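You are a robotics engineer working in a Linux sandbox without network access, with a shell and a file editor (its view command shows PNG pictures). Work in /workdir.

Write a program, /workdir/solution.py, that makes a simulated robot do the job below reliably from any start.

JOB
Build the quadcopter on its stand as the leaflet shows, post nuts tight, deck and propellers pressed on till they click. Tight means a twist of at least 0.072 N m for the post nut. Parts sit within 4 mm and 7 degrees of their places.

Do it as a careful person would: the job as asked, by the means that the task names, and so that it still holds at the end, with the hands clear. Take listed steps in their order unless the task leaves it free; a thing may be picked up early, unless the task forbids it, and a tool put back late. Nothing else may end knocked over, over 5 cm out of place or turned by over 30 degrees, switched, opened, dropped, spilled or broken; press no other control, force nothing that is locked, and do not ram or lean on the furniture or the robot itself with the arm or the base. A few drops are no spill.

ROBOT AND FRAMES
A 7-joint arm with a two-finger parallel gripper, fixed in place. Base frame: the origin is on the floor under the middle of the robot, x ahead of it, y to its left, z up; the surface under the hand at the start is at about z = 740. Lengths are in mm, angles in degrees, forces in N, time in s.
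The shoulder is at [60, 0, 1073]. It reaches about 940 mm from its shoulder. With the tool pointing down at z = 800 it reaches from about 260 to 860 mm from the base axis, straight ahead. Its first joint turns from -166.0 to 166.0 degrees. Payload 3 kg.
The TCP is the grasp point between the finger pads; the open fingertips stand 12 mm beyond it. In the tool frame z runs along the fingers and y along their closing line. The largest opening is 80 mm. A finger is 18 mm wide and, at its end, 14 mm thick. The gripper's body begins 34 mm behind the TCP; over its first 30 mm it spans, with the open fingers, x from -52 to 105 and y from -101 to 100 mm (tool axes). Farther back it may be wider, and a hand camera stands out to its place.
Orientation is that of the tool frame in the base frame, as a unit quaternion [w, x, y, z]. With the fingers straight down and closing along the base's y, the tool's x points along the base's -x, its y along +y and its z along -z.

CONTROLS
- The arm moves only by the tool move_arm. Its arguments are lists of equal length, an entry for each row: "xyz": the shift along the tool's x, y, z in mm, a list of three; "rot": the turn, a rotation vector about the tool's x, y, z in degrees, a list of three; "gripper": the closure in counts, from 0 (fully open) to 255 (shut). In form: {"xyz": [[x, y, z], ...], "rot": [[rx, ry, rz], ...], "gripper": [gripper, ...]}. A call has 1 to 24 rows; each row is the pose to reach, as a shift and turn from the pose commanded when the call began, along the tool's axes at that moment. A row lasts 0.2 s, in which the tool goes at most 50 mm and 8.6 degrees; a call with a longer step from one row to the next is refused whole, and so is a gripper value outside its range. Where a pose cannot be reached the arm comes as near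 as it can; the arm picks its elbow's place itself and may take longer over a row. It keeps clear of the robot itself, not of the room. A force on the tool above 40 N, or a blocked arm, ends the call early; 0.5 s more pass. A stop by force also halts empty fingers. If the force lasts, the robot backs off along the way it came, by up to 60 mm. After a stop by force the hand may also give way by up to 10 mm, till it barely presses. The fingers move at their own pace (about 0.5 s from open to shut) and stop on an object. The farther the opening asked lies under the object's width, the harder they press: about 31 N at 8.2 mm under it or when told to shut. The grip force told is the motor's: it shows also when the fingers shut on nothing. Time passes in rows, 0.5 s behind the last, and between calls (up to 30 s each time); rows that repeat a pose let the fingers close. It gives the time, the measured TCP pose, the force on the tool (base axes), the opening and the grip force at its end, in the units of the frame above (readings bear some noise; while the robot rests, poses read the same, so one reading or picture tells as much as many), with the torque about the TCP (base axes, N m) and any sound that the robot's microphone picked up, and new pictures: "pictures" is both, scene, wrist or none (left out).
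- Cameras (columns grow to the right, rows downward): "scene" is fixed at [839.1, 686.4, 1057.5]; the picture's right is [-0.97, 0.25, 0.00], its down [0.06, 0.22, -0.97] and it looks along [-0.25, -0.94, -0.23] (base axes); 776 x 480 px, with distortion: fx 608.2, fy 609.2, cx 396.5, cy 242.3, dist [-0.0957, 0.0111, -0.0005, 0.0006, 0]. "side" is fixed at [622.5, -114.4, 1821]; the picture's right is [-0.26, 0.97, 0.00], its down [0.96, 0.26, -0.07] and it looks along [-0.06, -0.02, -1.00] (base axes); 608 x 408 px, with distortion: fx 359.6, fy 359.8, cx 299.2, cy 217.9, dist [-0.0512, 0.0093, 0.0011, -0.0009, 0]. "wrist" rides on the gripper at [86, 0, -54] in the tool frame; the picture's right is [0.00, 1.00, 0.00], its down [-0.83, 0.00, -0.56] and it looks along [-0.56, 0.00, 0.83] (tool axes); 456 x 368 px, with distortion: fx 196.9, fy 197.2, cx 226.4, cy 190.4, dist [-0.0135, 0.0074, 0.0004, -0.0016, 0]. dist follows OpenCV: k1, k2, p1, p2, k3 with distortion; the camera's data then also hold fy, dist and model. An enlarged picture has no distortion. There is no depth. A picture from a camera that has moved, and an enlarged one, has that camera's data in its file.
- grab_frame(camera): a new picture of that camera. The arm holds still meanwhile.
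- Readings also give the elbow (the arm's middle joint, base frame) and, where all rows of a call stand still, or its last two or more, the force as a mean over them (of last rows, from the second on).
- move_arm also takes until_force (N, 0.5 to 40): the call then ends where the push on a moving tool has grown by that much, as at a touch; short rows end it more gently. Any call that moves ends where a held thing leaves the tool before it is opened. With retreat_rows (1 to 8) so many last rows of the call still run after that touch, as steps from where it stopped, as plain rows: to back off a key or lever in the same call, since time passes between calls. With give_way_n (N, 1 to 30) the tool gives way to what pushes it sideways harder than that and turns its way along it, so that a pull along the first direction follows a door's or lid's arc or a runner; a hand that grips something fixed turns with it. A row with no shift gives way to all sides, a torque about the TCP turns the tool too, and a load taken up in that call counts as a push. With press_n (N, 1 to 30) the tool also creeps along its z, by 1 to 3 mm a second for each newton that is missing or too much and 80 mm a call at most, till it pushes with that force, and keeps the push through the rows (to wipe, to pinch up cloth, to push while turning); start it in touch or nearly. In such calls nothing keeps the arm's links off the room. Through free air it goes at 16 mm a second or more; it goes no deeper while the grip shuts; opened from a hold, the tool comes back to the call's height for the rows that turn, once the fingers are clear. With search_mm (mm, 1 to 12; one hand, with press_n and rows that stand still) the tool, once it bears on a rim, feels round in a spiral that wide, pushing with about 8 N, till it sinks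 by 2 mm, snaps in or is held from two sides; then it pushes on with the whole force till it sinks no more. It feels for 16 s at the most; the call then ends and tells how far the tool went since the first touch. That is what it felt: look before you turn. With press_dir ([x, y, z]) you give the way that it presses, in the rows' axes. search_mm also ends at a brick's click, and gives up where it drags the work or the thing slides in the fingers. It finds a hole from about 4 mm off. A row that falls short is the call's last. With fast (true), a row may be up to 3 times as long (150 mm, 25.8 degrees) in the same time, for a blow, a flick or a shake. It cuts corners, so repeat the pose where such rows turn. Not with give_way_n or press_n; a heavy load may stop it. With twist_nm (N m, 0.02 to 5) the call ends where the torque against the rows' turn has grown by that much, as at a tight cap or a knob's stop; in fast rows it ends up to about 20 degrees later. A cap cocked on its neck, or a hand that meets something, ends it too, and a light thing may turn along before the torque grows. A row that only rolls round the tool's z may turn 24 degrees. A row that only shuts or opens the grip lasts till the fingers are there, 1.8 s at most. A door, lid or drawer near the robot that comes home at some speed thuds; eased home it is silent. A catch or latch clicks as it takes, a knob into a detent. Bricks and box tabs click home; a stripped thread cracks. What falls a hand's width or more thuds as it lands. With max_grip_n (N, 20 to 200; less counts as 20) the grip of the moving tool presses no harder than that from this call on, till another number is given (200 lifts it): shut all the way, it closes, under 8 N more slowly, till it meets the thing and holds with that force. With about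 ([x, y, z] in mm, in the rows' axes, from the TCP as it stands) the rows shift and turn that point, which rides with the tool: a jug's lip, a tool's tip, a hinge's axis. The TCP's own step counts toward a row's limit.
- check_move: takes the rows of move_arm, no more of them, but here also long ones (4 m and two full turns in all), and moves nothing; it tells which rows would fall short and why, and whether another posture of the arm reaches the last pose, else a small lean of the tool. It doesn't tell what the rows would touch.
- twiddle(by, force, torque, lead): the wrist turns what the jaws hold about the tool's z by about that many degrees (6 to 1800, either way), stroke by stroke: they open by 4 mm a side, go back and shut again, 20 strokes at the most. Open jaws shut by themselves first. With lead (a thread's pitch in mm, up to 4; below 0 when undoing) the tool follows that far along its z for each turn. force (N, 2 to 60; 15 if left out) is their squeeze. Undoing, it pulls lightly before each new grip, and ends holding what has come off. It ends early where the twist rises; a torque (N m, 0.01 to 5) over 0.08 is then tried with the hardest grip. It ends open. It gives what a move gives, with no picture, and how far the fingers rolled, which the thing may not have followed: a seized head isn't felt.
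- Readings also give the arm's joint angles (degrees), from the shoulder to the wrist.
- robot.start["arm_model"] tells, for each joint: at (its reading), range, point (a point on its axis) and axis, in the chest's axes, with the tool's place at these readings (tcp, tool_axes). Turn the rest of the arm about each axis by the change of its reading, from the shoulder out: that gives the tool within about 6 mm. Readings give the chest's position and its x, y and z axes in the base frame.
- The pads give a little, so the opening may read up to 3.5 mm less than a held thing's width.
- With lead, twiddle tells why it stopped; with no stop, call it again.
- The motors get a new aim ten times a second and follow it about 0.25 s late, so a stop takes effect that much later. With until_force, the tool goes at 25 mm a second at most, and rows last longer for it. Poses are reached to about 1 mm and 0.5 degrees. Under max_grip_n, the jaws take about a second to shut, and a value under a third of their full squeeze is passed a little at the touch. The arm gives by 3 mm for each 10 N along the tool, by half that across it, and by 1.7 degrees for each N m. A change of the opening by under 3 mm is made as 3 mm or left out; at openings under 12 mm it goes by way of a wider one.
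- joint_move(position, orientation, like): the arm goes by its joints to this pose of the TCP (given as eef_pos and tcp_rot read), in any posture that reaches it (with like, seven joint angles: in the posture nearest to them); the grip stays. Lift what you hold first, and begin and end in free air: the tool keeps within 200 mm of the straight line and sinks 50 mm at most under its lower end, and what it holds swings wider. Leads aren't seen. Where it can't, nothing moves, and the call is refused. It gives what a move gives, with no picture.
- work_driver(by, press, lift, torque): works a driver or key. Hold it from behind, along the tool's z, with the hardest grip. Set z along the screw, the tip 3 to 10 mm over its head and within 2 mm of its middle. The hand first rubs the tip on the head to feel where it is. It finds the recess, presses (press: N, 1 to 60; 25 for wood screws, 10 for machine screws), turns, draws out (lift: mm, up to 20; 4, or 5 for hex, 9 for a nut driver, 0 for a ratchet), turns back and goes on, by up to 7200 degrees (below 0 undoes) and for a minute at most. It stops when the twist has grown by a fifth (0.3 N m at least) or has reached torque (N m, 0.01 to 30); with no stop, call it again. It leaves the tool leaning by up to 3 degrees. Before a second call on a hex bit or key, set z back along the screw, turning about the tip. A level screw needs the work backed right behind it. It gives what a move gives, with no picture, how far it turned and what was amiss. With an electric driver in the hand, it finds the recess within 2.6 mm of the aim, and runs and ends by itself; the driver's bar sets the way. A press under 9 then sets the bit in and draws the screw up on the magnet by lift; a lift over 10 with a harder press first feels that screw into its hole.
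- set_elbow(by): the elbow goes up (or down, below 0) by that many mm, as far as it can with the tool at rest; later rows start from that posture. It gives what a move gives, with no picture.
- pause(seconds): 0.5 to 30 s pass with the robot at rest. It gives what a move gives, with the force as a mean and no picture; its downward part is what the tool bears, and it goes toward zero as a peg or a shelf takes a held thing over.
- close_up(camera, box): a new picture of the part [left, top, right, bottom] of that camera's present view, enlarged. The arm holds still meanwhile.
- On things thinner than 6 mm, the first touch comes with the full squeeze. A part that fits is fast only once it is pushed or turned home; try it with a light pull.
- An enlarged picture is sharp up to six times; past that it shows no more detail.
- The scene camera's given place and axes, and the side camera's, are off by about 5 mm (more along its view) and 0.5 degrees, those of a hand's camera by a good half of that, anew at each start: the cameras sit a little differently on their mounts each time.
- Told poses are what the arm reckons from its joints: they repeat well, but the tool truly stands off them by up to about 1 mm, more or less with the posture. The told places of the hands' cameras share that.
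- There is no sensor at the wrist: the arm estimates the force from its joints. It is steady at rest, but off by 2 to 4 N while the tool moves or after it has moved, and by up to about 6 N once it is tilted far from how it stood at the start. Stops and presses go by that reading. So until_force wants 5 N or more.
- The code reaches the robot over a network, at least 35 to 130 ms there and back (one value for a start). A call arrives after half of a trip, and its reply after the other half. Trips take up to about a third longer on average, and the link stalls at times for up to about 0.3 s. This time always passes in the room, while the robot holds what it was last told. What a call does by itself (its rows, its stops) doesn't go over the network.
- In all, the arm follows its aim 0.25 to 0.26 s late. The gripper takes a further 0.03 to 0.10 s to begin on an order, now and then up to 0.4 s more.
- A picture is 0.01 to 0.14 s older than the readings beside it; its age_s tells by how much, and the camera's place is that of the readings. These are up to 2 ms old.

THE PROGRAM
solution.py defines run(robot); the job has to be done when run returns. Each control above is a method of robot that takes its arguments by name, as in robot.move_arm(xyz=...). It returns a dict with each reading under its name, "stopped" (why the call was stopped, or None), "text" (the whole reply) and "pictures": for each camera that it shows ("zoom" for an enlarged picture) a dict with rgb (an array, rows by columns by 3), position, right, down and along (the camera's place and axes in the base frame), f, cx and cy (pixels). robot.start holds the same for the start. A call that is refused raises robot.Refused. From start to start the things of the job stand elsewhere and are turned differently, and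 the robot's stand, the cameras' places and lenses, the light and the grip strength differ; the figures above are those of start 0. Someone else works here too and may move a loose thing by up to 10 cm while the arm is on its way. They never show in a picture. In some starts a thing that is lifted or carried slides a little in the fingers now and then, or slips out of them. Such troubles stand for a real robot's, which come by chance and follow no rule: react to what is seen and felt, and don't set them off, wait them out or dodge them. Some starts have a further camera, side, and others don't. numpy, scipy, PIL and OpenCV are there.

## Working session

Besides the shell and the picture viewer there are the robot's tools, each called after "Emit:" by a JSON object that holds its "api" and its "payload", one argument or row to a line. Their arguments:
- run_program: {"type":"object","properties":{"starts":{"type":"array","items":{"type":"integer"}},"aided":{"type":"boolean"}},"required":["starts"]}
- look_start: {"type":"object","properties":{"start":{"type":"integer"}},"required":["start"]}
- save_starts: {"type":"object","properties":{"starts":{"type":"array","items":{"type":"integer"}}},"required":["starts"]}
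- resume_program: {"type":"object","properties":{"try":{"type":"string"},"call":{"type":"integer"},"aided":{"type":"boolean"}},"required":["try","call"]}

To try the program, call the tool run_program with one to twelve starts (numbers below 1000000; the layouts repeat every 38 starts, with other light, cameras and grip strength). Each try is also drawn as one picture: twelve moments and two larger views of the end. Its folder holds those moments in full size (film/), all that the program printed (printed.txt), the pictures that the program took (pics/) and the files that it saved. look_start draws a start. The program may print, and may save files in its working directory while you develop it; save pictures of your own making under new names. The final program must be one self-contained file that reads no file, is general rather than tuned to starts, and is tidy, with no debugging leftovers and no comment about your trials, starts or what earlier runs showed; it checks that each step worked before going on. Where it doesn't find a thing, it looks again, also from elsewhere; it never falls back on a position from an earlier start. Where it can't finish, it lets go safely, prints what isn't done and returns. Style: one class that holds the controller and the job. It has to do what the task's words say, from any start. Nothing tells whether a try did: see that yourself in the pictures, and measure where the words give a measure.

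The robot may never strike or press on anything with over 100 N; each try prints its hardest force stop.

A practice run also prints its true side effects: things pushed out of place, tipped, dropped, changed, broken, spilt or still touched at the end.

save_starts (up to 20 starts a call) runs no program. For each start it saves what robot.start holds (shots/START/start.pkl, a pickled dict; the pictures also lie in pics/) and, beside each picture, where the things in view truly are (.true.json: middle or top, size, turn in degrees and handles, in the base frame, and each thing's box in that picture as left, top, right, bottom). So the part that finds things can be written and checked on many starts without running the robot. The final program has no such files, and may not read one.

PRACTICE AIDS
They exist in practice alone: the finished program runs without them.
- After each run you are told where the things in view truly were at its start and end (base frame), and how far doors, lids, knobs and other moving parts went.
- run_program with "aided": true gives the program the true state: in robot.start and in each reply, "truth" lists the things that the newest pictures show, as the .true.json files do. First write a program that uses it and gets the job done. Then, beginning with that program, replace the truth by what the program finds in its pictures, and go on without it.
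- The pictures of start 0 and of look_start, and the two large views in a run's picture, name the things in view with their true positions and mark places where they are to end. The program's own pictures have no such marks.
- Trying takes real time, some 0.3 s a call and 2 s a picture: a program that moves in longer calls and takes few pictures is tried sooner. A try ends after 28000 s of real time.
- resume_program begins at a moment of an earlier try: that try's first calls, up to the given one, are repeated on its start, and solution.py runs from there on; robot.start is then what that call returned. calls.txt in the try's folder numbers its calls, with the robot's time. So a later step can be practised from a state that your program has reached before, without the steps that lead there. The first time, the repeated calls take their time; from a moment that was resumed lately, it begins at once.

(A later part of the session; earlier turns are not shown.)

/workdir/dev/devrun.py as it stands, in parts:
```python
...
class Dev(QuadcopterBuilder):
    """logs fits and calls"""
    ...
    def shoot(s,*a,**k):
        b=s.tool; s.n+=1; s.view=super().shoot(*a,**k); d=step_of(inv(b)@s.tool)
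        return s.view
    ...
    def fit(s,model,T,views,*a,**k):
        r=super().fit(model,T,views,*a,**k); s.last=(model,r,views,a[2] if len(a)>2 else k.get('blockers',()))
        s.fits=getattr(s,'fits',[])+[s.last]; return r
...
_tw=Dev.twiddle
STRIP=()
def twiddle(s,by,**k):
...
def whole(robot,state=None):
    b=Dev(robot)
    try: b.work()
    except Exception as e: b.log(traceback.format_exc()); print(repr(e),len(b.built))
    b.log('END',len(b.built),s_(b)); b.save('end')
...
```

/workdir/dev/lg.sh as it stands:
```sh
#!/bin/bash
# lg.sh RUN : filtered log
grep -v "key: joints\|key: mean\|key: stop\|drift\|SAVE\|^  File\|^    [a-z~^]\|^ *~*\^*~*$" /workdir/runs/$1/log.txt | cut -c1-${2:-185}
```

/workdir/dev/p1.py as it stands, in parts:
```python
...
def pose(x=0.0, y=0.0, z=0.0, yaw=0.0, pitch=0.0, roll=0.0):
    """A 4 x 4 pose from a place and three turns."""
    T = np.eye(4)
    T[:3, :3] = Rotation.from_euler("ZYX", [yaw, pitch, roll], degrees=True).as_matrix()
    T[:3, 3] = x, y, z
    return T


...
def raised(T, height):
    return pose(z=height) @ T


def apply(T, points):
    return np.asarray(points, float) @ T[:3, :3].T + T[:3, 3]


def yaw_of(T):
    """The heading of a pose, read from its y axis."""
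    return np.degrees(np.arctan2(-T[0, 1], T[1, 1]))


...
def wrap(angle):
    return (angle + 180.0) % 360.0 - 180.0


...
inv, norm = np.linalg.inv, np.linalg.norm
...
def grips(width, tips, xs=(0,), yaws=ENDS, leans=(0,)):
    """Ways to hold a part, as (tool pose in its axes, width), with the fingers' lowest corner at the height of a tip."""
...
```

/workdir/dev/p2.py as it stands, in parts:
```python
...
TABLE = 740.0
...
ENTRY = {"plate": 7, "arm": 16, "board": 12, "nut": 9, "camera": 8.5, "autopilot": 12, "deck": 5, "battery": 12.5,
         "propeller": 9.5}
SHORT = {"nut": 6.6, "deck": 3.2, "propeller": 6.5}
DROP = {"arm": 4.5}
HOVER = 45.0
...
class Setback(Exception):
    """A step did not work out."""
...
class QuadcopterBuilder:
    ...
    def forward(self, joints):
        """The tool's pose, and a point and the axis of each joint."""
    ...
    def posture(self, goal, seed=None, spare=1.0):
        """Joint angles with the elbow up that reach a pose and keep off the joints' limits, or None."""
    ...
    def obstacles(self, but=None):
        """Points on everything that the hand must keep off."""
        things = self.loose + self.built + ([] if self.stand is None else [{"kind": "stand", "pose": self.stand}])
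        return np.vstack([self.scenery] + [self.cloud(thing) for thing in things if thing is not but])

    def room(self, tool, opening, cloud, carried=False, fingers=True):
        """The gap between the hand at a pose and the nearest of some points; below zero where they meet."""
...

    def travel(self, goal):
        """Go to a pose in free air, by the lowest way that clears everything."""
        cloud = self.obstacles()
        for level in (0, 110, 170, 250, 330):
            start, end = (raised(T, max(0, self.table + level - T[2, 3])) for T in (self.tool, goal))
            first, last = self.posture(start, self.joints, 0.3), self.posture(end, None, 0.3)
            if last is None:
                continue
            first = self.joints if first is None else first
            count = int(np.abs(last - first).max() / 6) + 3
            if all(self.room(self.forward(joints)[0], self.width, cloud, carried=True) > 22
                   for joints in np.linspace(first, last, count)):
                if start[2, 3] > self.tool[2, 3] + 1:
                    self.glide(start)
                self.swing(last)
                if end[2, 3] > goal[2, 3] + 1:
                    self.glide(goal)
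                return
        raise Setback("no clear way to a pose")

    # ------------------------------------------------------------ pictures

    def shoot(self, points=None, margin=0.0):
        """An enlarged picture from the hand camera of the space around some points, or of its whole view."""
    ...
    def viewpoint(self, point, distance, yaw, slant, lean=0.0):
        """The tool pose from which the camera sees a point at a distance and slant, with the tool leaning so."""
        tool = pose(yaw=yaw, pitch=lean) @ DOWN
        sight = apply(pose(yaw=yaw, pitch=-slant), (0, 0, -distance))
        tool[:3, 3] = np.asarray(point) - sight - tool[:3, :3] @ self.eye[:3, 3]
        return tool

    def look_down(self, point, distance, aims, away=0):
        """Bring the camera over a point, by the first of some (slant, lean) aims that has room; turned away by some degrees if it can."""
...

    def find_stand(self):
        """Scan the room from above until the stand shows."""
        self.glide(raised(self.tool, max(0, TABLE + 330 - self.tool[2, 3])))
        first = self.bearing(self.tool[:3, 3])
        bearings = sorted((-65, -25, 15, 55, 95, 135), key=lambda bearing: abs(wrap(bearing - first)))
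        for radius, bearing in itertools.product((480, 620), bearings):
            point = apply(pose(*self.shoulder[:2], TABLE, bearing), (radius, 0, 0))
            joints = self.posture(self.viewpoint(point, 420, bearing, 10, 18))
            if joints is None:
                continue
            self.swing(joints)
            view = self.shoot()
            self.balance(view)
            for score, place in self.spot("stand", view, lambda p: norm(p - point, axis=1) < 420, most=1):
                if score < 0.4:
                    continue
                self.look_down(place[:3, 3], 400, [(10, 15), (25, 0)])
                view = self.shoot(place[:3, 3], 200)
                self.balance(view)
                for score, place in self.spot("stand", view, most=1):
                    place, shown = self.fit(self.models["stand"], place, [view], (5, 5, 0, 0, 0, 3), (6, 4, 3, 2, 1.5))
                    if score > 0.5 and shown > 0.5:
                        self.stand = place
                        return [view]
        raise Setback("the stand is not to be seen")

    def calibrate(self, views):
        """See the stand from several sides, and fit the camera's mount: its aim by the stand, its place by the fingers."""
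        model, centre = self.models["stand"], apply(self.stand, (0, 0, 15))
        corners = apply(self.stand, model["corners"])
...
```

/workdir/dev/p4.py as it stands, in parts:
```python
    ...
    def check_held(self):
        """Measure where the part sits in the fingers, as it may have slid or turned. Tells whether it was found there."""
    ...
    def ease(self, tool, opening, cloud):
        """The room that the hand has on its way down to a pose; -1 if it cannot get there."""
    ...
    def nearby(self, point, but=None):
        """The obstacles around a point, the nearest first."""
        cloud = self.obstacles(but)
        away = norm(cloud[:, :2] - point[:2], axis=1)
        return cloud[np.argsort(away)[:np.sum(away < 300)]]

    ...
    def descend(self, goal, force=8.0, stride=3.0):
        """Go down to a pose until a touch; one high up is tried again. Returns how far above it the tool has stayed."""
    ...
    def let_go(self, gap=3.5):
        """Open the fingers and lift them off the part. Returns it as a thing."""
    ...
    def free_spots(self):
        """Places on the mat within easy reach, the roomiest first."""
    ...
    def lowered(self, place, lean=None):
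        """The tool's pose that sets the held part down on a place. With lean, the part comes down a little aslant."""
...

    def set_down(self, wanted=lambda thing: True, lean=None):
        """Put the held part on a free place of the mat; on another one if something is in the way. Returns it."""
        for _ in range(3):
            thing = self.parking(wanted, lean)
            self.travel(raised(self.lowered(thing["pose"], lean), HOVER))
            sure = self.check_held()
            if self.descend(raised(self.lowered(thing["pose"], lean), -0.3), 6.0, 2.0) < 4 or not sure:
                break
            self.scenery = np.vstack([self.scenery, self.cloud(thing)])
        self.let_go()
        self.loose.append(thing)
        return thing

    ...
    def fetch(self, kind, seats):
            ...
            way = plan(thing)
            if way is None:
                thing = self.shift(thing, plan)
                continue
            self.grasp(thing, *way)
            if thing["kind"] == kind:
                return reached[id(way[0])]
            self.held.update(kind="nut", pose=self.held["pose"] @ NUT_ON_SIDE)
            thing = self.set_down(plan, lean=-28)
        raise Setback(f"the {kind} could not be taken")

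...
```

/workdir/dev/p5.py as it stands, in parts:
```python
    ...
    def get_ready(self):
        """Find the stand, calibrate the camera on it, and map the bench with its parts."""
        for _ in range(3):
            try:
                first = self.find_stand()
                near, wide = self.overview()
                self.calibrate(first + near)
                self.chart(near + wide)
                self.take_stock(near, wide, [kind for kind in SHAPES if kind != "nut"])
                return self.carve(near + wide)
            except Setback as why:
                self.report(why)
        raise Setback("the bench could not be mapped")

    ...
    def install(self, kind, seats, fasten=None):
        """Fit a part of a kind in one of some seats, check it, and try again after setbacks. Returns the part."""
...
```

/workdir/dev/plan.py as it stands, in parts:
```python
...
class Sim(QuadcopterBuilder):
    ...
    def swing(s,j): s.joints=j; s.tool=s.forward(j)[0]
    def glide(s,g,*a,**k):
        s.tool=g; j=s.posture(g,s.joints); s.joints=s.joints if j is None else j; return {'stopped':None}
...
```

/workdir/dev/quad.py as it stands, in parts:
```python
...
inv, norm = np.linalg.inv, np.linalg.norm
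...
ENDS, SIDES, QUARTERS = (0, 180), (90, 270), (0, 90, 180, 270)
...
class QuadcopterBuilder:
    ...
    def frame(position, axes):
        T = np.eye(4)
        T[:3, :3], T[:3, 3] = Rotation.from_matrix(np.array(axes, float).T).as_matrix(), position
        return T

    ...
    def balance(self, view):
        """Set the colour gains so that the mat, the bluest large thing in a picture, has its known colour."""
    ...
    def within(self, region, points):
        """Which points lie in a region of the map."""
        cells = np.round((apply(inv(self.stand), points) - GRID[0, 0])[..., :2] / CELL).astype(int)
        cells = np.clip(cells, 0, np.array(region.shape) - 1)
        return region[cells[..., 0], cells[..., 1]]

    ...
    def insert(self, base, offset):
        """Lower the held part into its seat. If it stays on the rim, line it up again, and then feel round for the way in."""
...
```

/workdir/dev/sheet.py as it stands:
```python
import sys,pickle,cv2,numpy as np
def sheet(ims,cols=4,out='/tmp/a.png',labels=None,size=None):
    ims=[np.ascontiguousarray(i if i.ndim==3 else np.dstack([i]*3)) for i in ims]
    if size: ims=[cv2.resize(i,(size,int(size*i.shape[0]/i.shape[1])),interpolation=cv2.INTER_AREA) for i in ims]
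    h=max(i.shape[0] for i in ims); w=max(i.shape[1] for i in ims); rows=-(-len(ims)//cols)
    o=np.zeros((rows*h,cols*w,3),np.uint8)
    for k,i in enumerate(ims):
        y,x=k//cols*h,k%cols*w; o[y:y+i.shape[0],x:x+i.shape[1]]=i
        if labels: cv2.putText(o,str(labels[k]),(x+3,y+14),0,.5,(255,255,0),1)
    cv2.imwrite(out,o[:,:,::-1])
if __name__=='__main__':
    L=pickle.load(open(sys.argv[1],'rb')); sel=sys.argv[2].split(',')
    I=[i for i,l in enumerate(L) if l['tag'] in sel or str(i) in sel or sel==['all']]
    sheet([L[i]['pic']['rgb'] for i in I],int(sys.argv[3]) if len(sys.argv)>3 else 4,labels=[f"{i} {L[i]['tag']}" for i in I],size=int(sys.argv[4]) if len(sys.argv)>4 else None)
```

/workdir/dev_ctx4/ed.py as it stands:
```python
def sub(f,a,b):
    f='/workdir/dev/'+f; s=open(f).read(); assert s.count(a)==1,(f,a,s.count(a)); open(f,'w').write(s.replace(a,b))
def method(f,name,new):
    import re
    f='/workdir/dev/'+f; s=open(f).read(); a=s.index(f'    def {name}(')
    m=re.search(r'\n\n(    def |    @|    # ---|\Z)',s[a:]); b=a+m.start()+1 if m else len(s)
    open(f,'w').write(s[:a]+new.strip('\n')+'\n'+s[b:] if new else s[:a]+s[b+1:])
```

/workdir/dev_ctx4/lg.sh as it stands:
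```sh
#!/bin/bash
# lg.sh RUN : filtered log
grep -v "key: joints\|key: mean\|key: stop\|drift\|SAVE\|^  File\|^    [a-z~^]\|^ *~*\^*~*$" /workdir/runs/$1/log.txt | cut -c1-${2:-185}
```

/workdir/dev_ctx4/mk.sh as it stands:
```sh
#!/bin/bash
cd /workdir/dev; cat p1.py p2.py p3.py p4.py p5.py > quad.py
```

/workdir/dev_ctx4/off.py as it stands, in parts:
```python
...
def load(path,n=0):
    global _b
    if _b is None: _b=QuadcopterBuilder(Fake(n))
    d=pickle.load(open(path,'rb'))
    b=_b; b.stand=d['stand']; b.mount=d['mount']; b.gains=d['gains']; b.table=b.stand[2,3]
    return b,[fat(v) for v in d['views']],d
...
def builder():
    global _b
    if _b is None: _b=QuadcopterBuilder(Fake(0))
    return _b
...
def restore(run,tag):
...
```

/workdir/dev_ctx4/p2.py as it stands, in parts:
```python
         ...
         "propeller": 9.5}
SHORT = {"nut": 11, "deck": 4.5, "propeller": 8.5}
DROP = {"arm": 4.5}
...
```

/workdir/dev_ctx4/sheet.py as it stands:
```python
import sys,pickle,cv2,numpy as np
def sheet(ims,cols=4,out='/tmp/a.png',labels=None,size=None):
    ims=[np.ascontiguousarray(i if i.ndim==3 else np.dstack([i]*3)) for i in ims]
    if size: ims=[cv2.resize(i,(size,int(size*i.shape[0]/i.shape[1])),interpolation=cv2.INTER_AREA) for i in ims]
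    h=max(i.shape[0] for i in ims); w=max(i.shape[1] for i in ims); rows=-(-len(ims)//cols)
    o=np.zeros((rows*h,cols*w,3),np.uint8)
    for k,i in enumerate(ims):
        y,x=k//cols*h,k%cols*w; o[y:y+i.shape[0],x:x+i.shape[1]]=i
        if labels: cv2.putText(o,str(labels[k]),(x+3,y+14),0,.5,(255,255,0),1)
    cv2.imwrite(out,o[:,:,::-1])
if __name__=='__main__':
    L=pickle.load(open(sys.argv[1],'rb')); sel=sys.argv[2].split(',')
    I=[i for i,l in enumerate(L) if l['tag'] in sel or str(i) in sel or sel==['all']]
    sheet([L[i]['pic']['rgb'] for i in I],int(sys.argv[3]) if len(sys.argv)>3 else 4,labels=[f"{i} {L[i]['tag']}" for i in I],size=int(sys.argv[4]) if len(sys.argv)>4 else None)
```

```bash
cd /workdir; cat > /tmp/e.py <<'E'
from ed import *
method('p2.py','travel','''
    def travel(self, goal):
        """Go to a pose in free air by the lowest way that clears everything; failing that, with the arm drawn up in between."""
        cloud = self.obstacles()
        for detour, level in itertools.product((False, True), (0, 110, 170, 250, 330)):
            start, end = (raised(T, max(0, self.table + level - T[2, 3])) for T in (self.tool, goal))
            first, last = self.posture(start, self.joints, 0.3), self.posture(end, None, 0.3)
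            if first is None:
                start, first = self.tool, self.joints
            if last is None:
                continue
            stops = [first] + [np.array([joints[0], 0, 0, 110, 0, 70, joints[6]]) for joints in (first, last) if detour] + [last]
            if all(self.room(self.forward(joints)[0], self.width, cloud, carried=True) > 22 for a, b in zip(stops, stops[1:])
                   for joints in np.linspace(a, b, int(np.abs(b - a).max() / 6) + 3)[1:]):
                if start[2, 3] > self.tool[2, 3] + 1:
                    self.glide(start)
                for joints in stops[1:]:
                    self.swing(joints)
                if end[2, 3] > goal[2, 3] + 1:
                    self.glide(goal)
                return
        raise Setback("no clear way to a pose")
''')
method('p4.py','parking','''
    def parking(self, wanted, leans):
        """A free place for the held part, and the first of some leans that serves; if it can be, a place where it can then be taken as wanted."""
        kind, spots, found = self.held["kind"], self.free_spots(), []
        tree = cKDTree(self.obstacles()[:, :2])
        for lean, gap, spot, turn in itertools.product(leans, (16, 6), spots, sorted(range(-180, 180, 20), key=abs)):
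            if len(found) > 200 or found and lean != found[0][1]:
                break
            place = pose(*spot, yaw_of(self.tool @ self.held["pose"]) + turn) @ pose(*-self.models[kind]["middle"][:2])
            thing = {"kind": kind, "pose": place}
            cloud = self.cloud(thing)
            if (tree.query(cloud[:, :2], distance_upper_bound=gap)[0].min() > gap and self.within(self.regions["mat"], cloud).all()
                    and self.ease(self.lowered(place, lean), self.held["width"] + 9, self.nearby(spot)) > 3):
                found.append((thing, lean))
                if wanted(thing):
                    return thing, lean
        if not found:
            raise Setback(f"there is no free place for the {kind}")
        return found[0]
''')
method('p4.py','set_down','''
    def set_down(self, wanted=lambda thing: True, leans=()):
        """Put the held part on a free place of the mat; on another one if something is in the way. Returns it."""
        up = self.held["pose"][:3, 2]
        leans = leans or (None, np.clip(np.degrees(np.arctan2(up[0], -up[2])), -20, 35), 0)
        for _ in range(3):
            thing, lean = self.parking(wanted, leans)
            self.travel(raised(self.lowered(thing["pose"], lean), HOVER))
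            sure = self.check_held()
            if self.descend(raised(self.lowered(thing["pose"], lean), -0.3), 6.0, 2.0) < 4 or not sure:
                break
            self.scenery = np.vstack([self.scenery, self.cloud(thing)])
        self.let_go()
        self.loose.append(thing)
        return thing
''')
sub('p4.py','self.set_down(plan, lean=-28)','self.set_down(plan, leans=(-28, -22))')
E
dev/py /tmp/e.py && dev/mk.sh && dev/par.sh dev/plan.py 6 10; cat > /tmp/t.py <<'E'
from off import *
b=builder()
for lean in (30,-20):
    g=grips(14,(2,),yaws=(0,),leans=(lean,))[0][0]; up=inv(g)[:3,2]; print(lean,np.degrees(np.arctan2(up[0],-up[2])))
print(b.forward(np.array([30,0,0,110,0,70,0.]))[0].round(2))
E
dev/py /tmp/t.py
```

```text
6 pla/15 v pla| red| red| bla| bla v bla| pow| lyi/45 v nut| lyi v lyi/45 v nut| lyi v lyi/45 v nut| lyi v lyi/45 v nut| cam| aut| decn| bat| whi| DRAGwhi40 whi/27 v whi/15| ora/15| ora| 10s
10 pla v pla| red| red| lyi/28n v bla| bla| pow| lyi v lyi/45 v nut| lyi v lyi/45 v nut| lyi v lyi/45 v nut| DRAGlyi22 lyi/15 v lyi/45 v nut| cam| aut| dec/42 v dec| bat| whi| whi| ora| ora/30 v ora| 9s
30 29.999999999999986
-20 -20.00000000000001
[[-8.70000e-01 -5.00000e-01  0.00000e+00  5.44690e+02]
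 [-5.00000e-01  8.70000e-01  0.00000e+00  2.79890e+02]
 [-0.00000e+00  0.00000e+00 -1.00000e+00  1.12824e+03]
 [ 0.00000e+00  0.00000e+00  0.00000e+00  1.00000e+00]]
```

```bash
cd /workdir; cat > solution.py <<'E'
import sys; sys.path.insert(0,'/workdir/dev')
from devrun import *
def build(self):
        stand = {"kind": "stand", "pose": self.stand}
        plate = self.install("plate", [(stand, pose(z=19.3))])
        arms = {yaw: self.install(kind, [(plate, pose(yaw=yaw) @ pose(58.15, 0, 3.2))])
                for kind, yaw in (("red arm", 45), ("red arm", 315), ("black arm", 135), ("black arm", 225))}
        for corner, colour in ((45, "white"), (225, "white"), (135, "orange"), (315, "orange")):
            self.install(colour + " propeller", [(arms[corner], pose(54.9, 0, 21.8, yaw)) for yaw in ENDS], self.press_home)
Dev.build=build
def run(robot): whole(robot)
E
```

```text
(no output)
```

Emit:
{"api": "run_program", "payload": {
  "starts": [9,2],
  "aided": true
}}

```text
start 9: the program ran to its end; ended at 13 s after 14 calls; force stops 0; side effects: none; picture: runs/016_start9/film.png
truly, at the start (base frame, mm): frame plate middle [272.0, 765.0, 759.0], turned 50.0 degrees; red motor arm middle [133.0, 695.0, 755.0], turned 137.0 degrees; red motor arm middle [31.0, 600.0, 755.0], turned 121.0 degrees; black motor arm middle [137.0, 617.0, 755.0], turned -50.0 degrees; black motor arm middle [181.0, 728.0, 755.0], turned 131.0 degrees; power board middle [504.0, 433.0, 752.0], turned -45.0 degrees; autopilot board middle [564.0, 367.0, 753.0], turned 40.0 degrees; flight camera middle [405.0, 410.0, 751.0], turned -77.0 degrees; small battery middle [683.0, 499.0, 753.0], turned 67.0 degrees; post nut middle [347.0, 375.0, 748.0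], turned -46.0 degrees; post nut middle [245.0, 450.0, 747.0], turned -45.0 degrees; post nut middle [588.0, 448.0, 747.0], turned 161.0 degrees; post nut middle [350.0, 268.0, 747.0], turned -8.0 degrees; battery deck middle [629.0, 308.0, 748.0], turned -83.0 degrees; orange propeller middle [203.0, 418.0, 747.0], turned -31.0 degrees; white propeller middle [425.0, 267.0, 747.0], turned 123.0 degrees
truly, at the end (base frame, mm): frame plate middle [272.0, 765.0, 759.0], turned 50.0 degrees; red motor arm middle [133.0, 695.0, 755.0], turned 137.0 degrees; red motor arm middle [31.0, 600.0, 755.0], turned 121.0 degrees; black motor arm middle [137.0, 617.0, 755.0], turned -50.0 degrees; black motor arm middle [181.0, 728.0, 755.0], turned 131.0 degrees; power board middle [504.0, 433.0, 752.0], turned -45.0 degrees; autopilot board middle [564.0, 367.0, 753.0], turned 40.0 degrees; flight camera middle [405.0, 410.0, 751.0], turned -77.0 degrees; small battery middle [683.0, 499.0, 753.0], turned 67.0 degrees; post nut middle [347.0, 375.0, 748.0], turned -46.0 degrees; post nut middle [245.0, 450.0, 747.0], turned -45.0 degrees; post nut middle [588.0, 448.0, 747.0], turned 161.0 degrees; post nut middle [350.0, 268.0, 747.0], turned -8.0 degrees; battery deck middle [629.0, 308.0, 748.0], turned -83.0 degrees; orange propeller middle [203.0, 418.0, 747.0], turned -31.0 degrees; white propeller middle [425.0, 267.0, 747.0], turned 123.0 degrees
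setback: no place to look from
setback: no place to look from
setback: no place to look from
Giving up: the bench could not be mapped
Not fitted: 1 x plate, 2 x red arm, 2 x black arm, 1 x power board, 4 x nut, 1 x camera, 1 x autopilot, 1 x deck, 1 x battery, 2 x white propeller, 2 x orange propeller

start 2: the program ran to its end; ended at 733 s after 591 calls; force stops 1, the hardest at 40 N; side effects: none; picture: runs/016_start2/film.png
truly, at the start (base frame, mm): frame plate middle [586.0, 405.0, 759.0], turned 26.0 degrees; red motor arm middle [391.0, 467.0, 755.0], turned -100.0 degrees; red motor arm middle [307.0, 467.0, 755.0], turned 91.0 degrees; black motor arm middle [530.0, 299.0, 755.0], turned 4.0 degrees; black motor arm middle [345.0, 233.0, 755.0], turned 67.0 degrees; power board middle [513.0, -50.0, 752.0], turned -90.0 degrees; autopilot board middle [513.0, -135.0, 753.0], turned 0.0 degrees; flight camera middle [639.0, 136.0, 751.0], turned -54.0 degrees; small battery middle [590.0, -71.0, 753.0], turned -40.0 degrees; post nut middle [449.0, -76.0, 747.0], turned -11.0 degrees; post nut middle [449.0, 21.0, 747.0], turned -91.0 degrees; post nut middle [370.0, -55.0, 747.0], turned 59.0 degrees; post nut middle [729.0, -146.0, 747.0], turned -25.0 degrees; battery deck middle [606.0, -202.0, 748.0], turned -111.0 degrees; orange propeller middle [315.0, 22.0, 747.0], turned -80.0 degrees; white propeller middle [288.0, -130.0, 747.0], turned -86.0 degrees
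truly, at the end (base frame, mm): frame plate middle [459.0, 136.0, 769.0], turned -90.0 degrees; red motor arm middle [411.0, 183.0, 779.0], turned 135.0 degrees; red motor arm middle [411.0, 88.0, 779.0], turned -134.0 degrees; black motor arm middle [506.0, 88.0, 779.0], turned -45.0 degrees; black motor arm middle [507.0, 183.0, 779.0], turned 44.0 degrees; power board middle [513.0, -50.0, 752.0], turned -90.0 degrees; autopilot board middle [513.0, -135.0, 753.0], turned 0.0 degrees; flight camera middle [639.0, 136.0, 751.0], turned -54.0 degrees; small battery middle [590.0, -71.0, 753.0], turned -40.0 degrees; post nut middle [449.0, -76.0, 747.0], turned -11.0 degrees; post nut middle [449.0, 21.0, 747.0], turned -91.0 degrees; post nut middle [370.0, -55.0, 747.0], turned 59.0 degrees; post nut middle [729.0, -146.0, 747.0], turned -25.0 degrees; battery deck middle [606.0, -202.0, 748.0], turned -111.0 degrees; orange propeller middle [379.0, 215.0, 794.0], turned -46.0 degrees; white propeller middle [380.0, 55.0, 794.0], turned -134.0 degrees
setback: the plate slipped out of the fingers
setback: the red arm has moved
setback: the black arm slipped out of the fingers
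The white propeller is fastened, but the pictures do not confirm its place.
Not fitted: 1 x power board, 4 x nut, 1 x camera, 1 x autopilot, 1 x deck, 1 x battery
```

```bash
cd /workdir; cat runs/016_start9/log.txt | cut -c1-200 | head; dev/lg.sh 016_start2 160 | grep -v "  held\|  base\|descend" | head -75
```

```text
[4 t5] SETBACK no place to look from
[4 t5] SAVE back4 cpu 1
[8 t8] SETBACK no place to look from
[8 t8] SAVE back8 cpu 1
[12 t11] SETBACK no place to look from
[12 t11] SAVE back12 cpu 1
[14 t13] END 0 None
[14 t13] SAVE end cpu 1
[51 t61] pads True 0.89 mount [ 1.62 -1.9   7.34 -0.    0.09  0.02] table 740.0
[51 t61] pads True 0.86 mount [ 1.55 -1.89  7.34 -0.    0.12  0.01] table 740.0
[51 t61] pads True 0.88 mount [ 1.41 -2.14  7.45 -0.16  0.19 -0.02] table 740.45
[51 t61] pads True 0.88 mount [ 1.38 -2.19  7.48 -0.19  0.2  -0.02] table 740.29
[51 t61] 18 things
[51 t61] == INSTALL plate
[57 t75] locate plate [-127.62 -270.02    9.49] yaw 116.3 tilt 0.0 moved 1.0 fits 11 shown 0.87 o001
[57 t75] grasp plate grip [-0.  0.  9.] yaw -0 lean 0 w 55.8 o 65.8
[71 t94]    STOP: stopped in row 4: the held thing left the tool; the commanded pose is now the measured one F [0.5 0.2 0.3] w 0.0 at [-126.99 -269.15   61.04] 
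[72 t96] SETBACK the plate slipped out of the fingers
[82 t106] locate plate [-142.73 -271.12    8.3 ] yaw 109.5 tilt 10.7 moved 19.4 fits 10 shown 0.88 o003
[82 t106] grasp plate grip [-0.   0.  12.2] yaw -0 lean 0 w 55.8 o 65.8
[113 t143]   inserted [-0.63 -0.36 -0.22 -0.32 -0.08  0.26]
[120 t152] inspect plate True [ 0.14 -0.39  0.09  0.02 -0.12  0.23] shown 0.88 o011 TRUE [ 0.7 -0.2  0.3] tilt 0
[120 t152] == INSTALL red arm
[126 t160] locate red arm [ 151.32 -322.14    0.84] yaw -88.7 tilt 0.0 moved 0.7 fits 11 shown 0.87 o012
[126 t160] grasp red arm grip [-1.24  0.   15.12] yaw -0 lean 15 w 14.2 o 24.2
[130 t164] SETBACK the red arm has moved
[142 t179] locate red arm [ 153.52 -266.5    -0.99] yaw -87.9 tilt 0.0 moved 55.7 fits 11 shown 0.82 o013
[142 t179] grasp red arm grip [-1.24  0.   15.12] yaw -0 lean 15 w 14.2 o 24.2
[164 t206]   inserted [-0.58  1.21  3.6   0.23  0.07  0.26]
[172 t215] inspect red arm True [-0.66  0.94  0.76 -0.07 -0.19  0.17] shown 0.73 o019 TRUE [-0.5  0.4  0.1] tilt 0
[172 t215] == INSTALL red arm
[178 t222] locate red arm [  65.38 -341.15    0.08] yaw 79.8 tilt 0.0 moved 0.6 fits 11 shown 0.85 o020
[178 t222] grasp red arm grip [ 0.  -0.  13.2] yaw 180 lean 0 w 14.2 o 24.2
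[207 t256]   inserted [-0.2  -0.45  4.34  0.15  0.12  0.16]
[214 t264] inspect red arm True [-0.41  0.02  0.91 -1.22  0.09 -0.21] shown 0.75 o028 TRUE [0.3 0.4 0. ] tilt 0
[214 t264] == INSTALL black arm
[220 t272] locate white propeller [-91.4  117.58   0.34] yaw 3.8 tilt 0.0 moved 1.0 fits 3 shown 0.96 o029
[220 t272] grasp white propeller grip [-1.24  0.   22.22] yaw 180 lean 15 w 14 o 19
[242 t302] set down white propeller [  48. -244.    0.] yaw 3.8 tilt 0.0
[251 t311] locate black arm [ -62.69 -163.54    0.49] yaw -175.9 tilt 0.0 moved 1.8 fits 11 shown 0.81 o032
[251 t311] grasp black arm grip [-0.   0.  13.2] yaw -0 lean 0 w 14.2 o 24.2
[264 t327]    STOP: stopped in row 3: the held thing left the tool; the commanded pose is now the measured one F [-0.1 -0.4  0.6] w 0.0 at [ -62.05 -163.42   58
[265 t328] SETBACK the black arm slipped out of the fingers
[275 t339] locate black arm [ -50.47 -160.88    0.69] yaw -173.2 tilt 0.0 moved 12.7 fits 11 shown 0.79 o034
[275 t339] grasp black arm grip [-0.   0.  13.2] yaw -0 lean 0 w 14.2 o 24.2
[298 t367]   inserted [0.11 0.18 5.05 0.07 0.14 0.29]
[305 t375] inspect black arm True [-0.5  -0.59  0.64  1.06 -0.3   0.4 ] shown 0.75 o040 TRUE [ 0.3  0.6 -0.4] tilt 0
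[305 t375] == INSTALL black arm
[311 t381] locate black arm [116.42 -89.06   0.54] yaw -113.2 tilt 0.0 moved 1.2 fits 11 shown 0.84 o041
[311 t381] grasp black arm grip [54.9  0.  20. ] yaw -0 lean 0 w 27.2 o 37.2
[330 t411] set down black arm [ 163.77 -314.95   -0.  ] yaw -112.6 tilt 0.0
[336 t418] locate black arm [ 163.72 -315.05    0.16] yaw -112.6 tilt 0.0 moved 0.2 fits 11 shown 0.82 o044
[336 t418] grasp black arm grip [-0.   0.  13.2] yaw -0 lean 0 w 14.2 o 24.2
[365 t452]    STOP: stopped in row 11: the force on the tool passed its limit at 40 N (the readings are from after the s F [ 0.8  0.7 -0.2] w 12.6 at [-40.43 -4
[365 t452]   inserted [-0.21  0.01  3.77 -0.13 -0.33  0.06]
[372 t459] inspect black arm True [-1.02 -0.24  0.43 -0.19 -0.66 -0.61] shown 0.75 o052 TRUE [ 0.2  0.4 -0.5] tilt 0
[372 t459] == INSTALL white propeller
[378 t467] locate lying nut [ 15.05 113.54  -1.23] yaw 179.3 tilt 0.0 moved 0.6 fits 19 shown 0.80 o053
[384 t478] locate orange propeller [142.66 112.87  -0.33] yaw 100.7 tilt 0.0 moved 0.7 fits 3 shown 0.91 o054
[384 t478] grasp orange propeller grip [-1.79  0.   16.89] yaw -0 lean 30 w 14 o 24
[408 t514] set down orange propeller [ 160. -164.    0.] yaw 100.7 tilt 0.0
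[415 t527] locate white propeller [169.66 265.4   -0.33] yaw -86.0 tilt 0.0 moved 0.5 fits 3 shown 0.95 o057
[415 t527] grasp white propeller grip [-1.24  0.   15.92] yaw -0 lean 15 w 14 o 24
[448 t562]   inserted [ 0.93 -0.4   3.06 -0.03 -0.16 -0.  ]
[448 t562]   push 25 {} from [ 0.93 -0.4   3.06 -0.03 -0.16 -0.  ]
[449 t565]    key: heard snap
[450 t566]   pushed [ 0.88 -0.19  0.96 -0.03 -0.17 -0.05] [-0.6  1.5  5.4] clicked True
[457 t573] inspect white propeller True [ 0.79  0.07  1.25 -0.5  -0.76  0.05] shown 0.79 o065 TRUE [-0.7  0.4 -0.4] tilt 0
[457 t573] == INSTALL white propeller
[463 t580] locate white propeller [  46.71 -244.39   -0.35] yaw 3.9 tilt 0.0 moved 1.4 fits 3 shown 0.94 o066
[463 t580] grasp white propeller grip [-0.  0. 14.] yaw -0 lean 0 w 14 o 24
[493 t615]   inserted [ 0.65  0.    3.27  0.06 -0.    0.08]
[493 t615]   push 25 {} from [ 0.65  0.    3.27  0.06 -0.    0.08]
[494 t618]    key: heard snap
[495 t618]   pushed [ 2.44 -0.44  1.64 -0.11 -0.43  0.08] [-0.3  0.1 10.2] clicked True
[502 t627] inspect white propeller False [ 1.21 -0.19  1.96 -0.79  0.13  0.08] shown 0.86 o074 
[502 t627] == INSTALL orange propeller
[508 t635] locate orange propeller [ 51.08 319.68  -0.38] yaw -79.1 tilt 0.0 moved 0.7 fits 3 shown 0.95 o075
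[508 t635] grasp orange propeller grip [-0.  0. 14.] yaw -0 lean 0 w 14 o 24
[534 t665]   inserted [-0.44 -0.23  3.21 -0.15  0.42  0.  ]
[534 t665]   push 25 {} from [-0.44 -0.23  3.21 -0.15  0.42  0.  ]
[535 t667]    key: heard snap
[536 t668]   pushed [-1.22 -1.12  1.89 -0.15  0.42  0.  ] [-0.6  0.2  9.7] clicked True
```

```bash
cd /workdir; ls runs/016_start9/pics; cat runs/016_start9/calls.txt | head -5; grep "inspect.*propeller\|pushed" runs/016_start2/log.txt | cut -c1-150; cat > /tmp/t.py <<'E'
from off import *
import glob
ims=[cv2.imread(f)[:,:,::-1] for f in sorted(glob.glob('/workdir/runs/016_start9/pics/*zoom.png'))[:1]]
for k in (74,83): 
    f=glob.glob(f'/workdir/runs/016_start2/o{k:03d}*')[0]; im=cv2.imread(f)[:,:,::-1]; ims+= [im[:,j*456:(j+1)*456] for j in range(im.shape[1]//456)]
sheet(ims[:3],3)
E
dev/py /tmp/t.py
```

```text
000_scene.json
000_scene.png
000_side.json
000_side.png
000_wrist.json
000_wrist.png
004_zoom.json
004_zoom.png
009_zoom.json
009_zoom.png
014_zoom.json
014_zoom.png
1 1.6 s move_arm
2 3.3 s joint_move
3 4.8 s pause
4 4.9 s close_up
5 5.8 s move_arm
[450 t566]   pushed [ 0.88 -0.19  0.96 -0.03 -0.17 -0.05] [-0.6  1.5  5.4] clicked True
[457 t573] inspect white propeller True [ 0.79  0.07  1.25 -0.5  -0.76  0.05] shown 0.79 o065 TRUE [-0.7  0.4 -0.4] tilt 0
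[495 t618]   pushed [ 2.44 -0.44  1.64 -0.11 -0.43  0.08] [-0.3  0.1 10.2] clicked True
[502 t627] inspect white propeller False [ 1.21 -0.19  1.96 -0.79  0.13  0.08] shown 0.86 o074 
[536 t668]   pushed [-1.22 -1.12  1.89 -0.15  0.42  0.  ] [-0.6  0.2  9.7] clicked True
[543 t677] inspect orange propeller True [-0.13 -0.5   1.85  0.61 -0.45  0.65] shown 0.85 o082 
[581 t720]   pushed [ 0.96  0.98  1.2  -0.02 -0.17 -0.13] [-2.3  0.5 11.7] clicked True
[588 t729] inspect orange propeller True [ 0.61  0.15  1.82 -2.52  0.16 -0.34] shown 0.92 o091 TRUE [ 0.1 -0.4 -0.3] tilt 0
```

View /tmp/a.png

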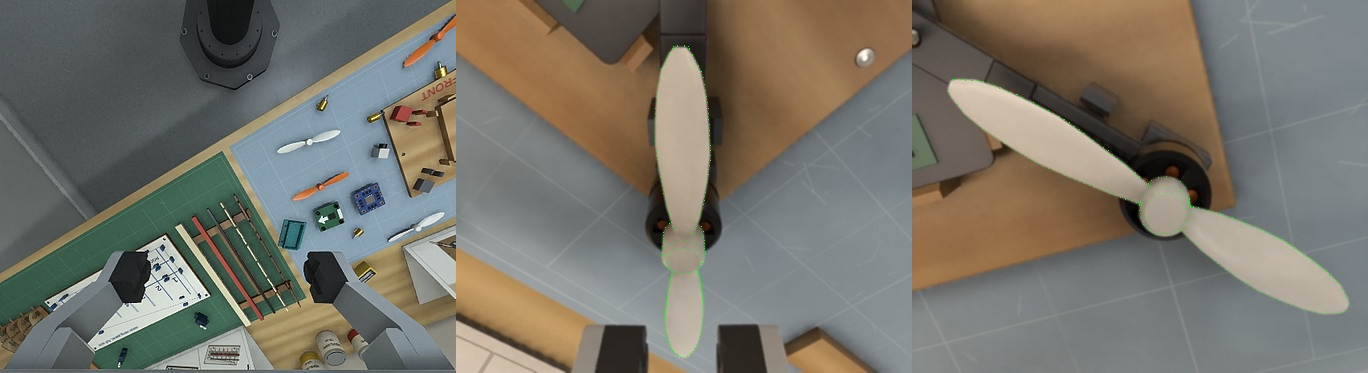

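```bash
cd /workdir; cat > /tmp/t.py <<'E'
from off import *
b=restore('016_start9','back4'); np.set_printoptions(precision=1,suppress=True)
j=json.load(open('/workdir/runs/016_start9/pics/004_zoom.json')); rgb=cv2.imread('/workdir/runs/016_start9/pics/004_zoom.png')[:,:,::-1]
told=b.frame(j['position'],[j[k] for k in('right','down','along')]); sm=cv2.GaussianBlur(rgb.astype(np.float32),(0,0),.7)
v=dict(smooth=sm,tone=np.log(sm+25),told=told,f=j['f'],masks={},centre=np.array([j['cx'],j['cy']]),tool=told@inv(b.eye),width=80,held=[])
b.balance(v); print(b.gains, b.shoulder, told[:3,3])
for s,p in b.spot('stand',v,most=4): print(round(s,2),p[:3,3],yaw_of(p),norm(p[:2,3]-b.shoulder[:2]))
E
dev/py /tmp/t.py
```

```text
[1. 1. 1.] [  59.9    0.1 1072.9] [ 453.1  105.9 1153.6]
0.51 [330.3 530.6 740. ] -136.0 595.4520566006142
0.49 [852.7 386.1 740. ] -145.0 881.7784172174322
0.42 [363.5 500.8 740. ] 74.0 585.5453255086957
0.42 [868.5 403.2 740. ] -17.000000000000025 903.5156237930106
```

```bash
cd /workdir; cat > /tmp/e.py <<'E'
from ed import *
method('p2.py','find_stand','''
    def find_stand(self):
        """Scan the room from above until the stand shows. Returns a picture of it."""
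        self.glide(raised(self.tool, max(0, TABLE + 330 - self.tool[2, 3])))
        first = self.bearing(self.tool[:3, 3])
        bearings = sorted((-65, -25, 15, 55, 95, 135), key=lambda bearing: abs(wrap(bearing - first)))
        in_reach = lambda points: norm(points[:, :2] - self.shoulder[:2], axis=1) < 800
        for radius, bearing in itertools.product((480, 620), bearings):
            point = apply(pose(*self.shoulder[:2], TABLE, bearing), (radius, 0, 0))
            joints = self.posture(self.viewpoint(point, 420, bearing, 10, 18))
            if joints is None:
                continue
            self.swing(joints)
            view = self.shoot()
            self.balance(view)
            for score, place in self.spot("stand", view, lambda p: in_reach(p) & (norm(p - point, axis=1) < 420), most=1):
                if score < 0.4:
                    continue
                with contextlib.suppress(Setback):
                    self.look_down(place[:3, 3], 400, [(10, 15), (25, 0)])
                view = self.shoot(place[:3, 3], 200)
                self.balance(view)
                for score, place in self.spot("stand", view, in_reach, most=1):
                    place, shown = self.fit(self.models["stand"], place, [view], (5, 5, 0, 0, 0, 3), (6, 4, 3, 2, 1.5))
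                    if score > 0.5 and shown > 0.5:
                        self.stand = place
                        return [view]
        raise Setback("the stand is not to be seen")
''')
sub('p5.py','pose(54.9, 0, 21.8, yaw)','pose(54.9, 0, 23.3, yaw)')
sub('p2.py','"propeller": 6.5}','"propeller": 4.5}')
sub('p2.py','"propeller": 9.5}','"propeller": 8.5}')
sub('devrun.py','STRIP=()','STRIP=(0,7)')
E
dev/py /tmp/e.py && dev/mk.sh; cat > solution.py <<'E'
import sys; sys.path.insert(0,'/workdir/dev')
from devrun import *
def run(robot): whole(robot)
E
python3 -c "import solution"
```

```text
(no output)
```

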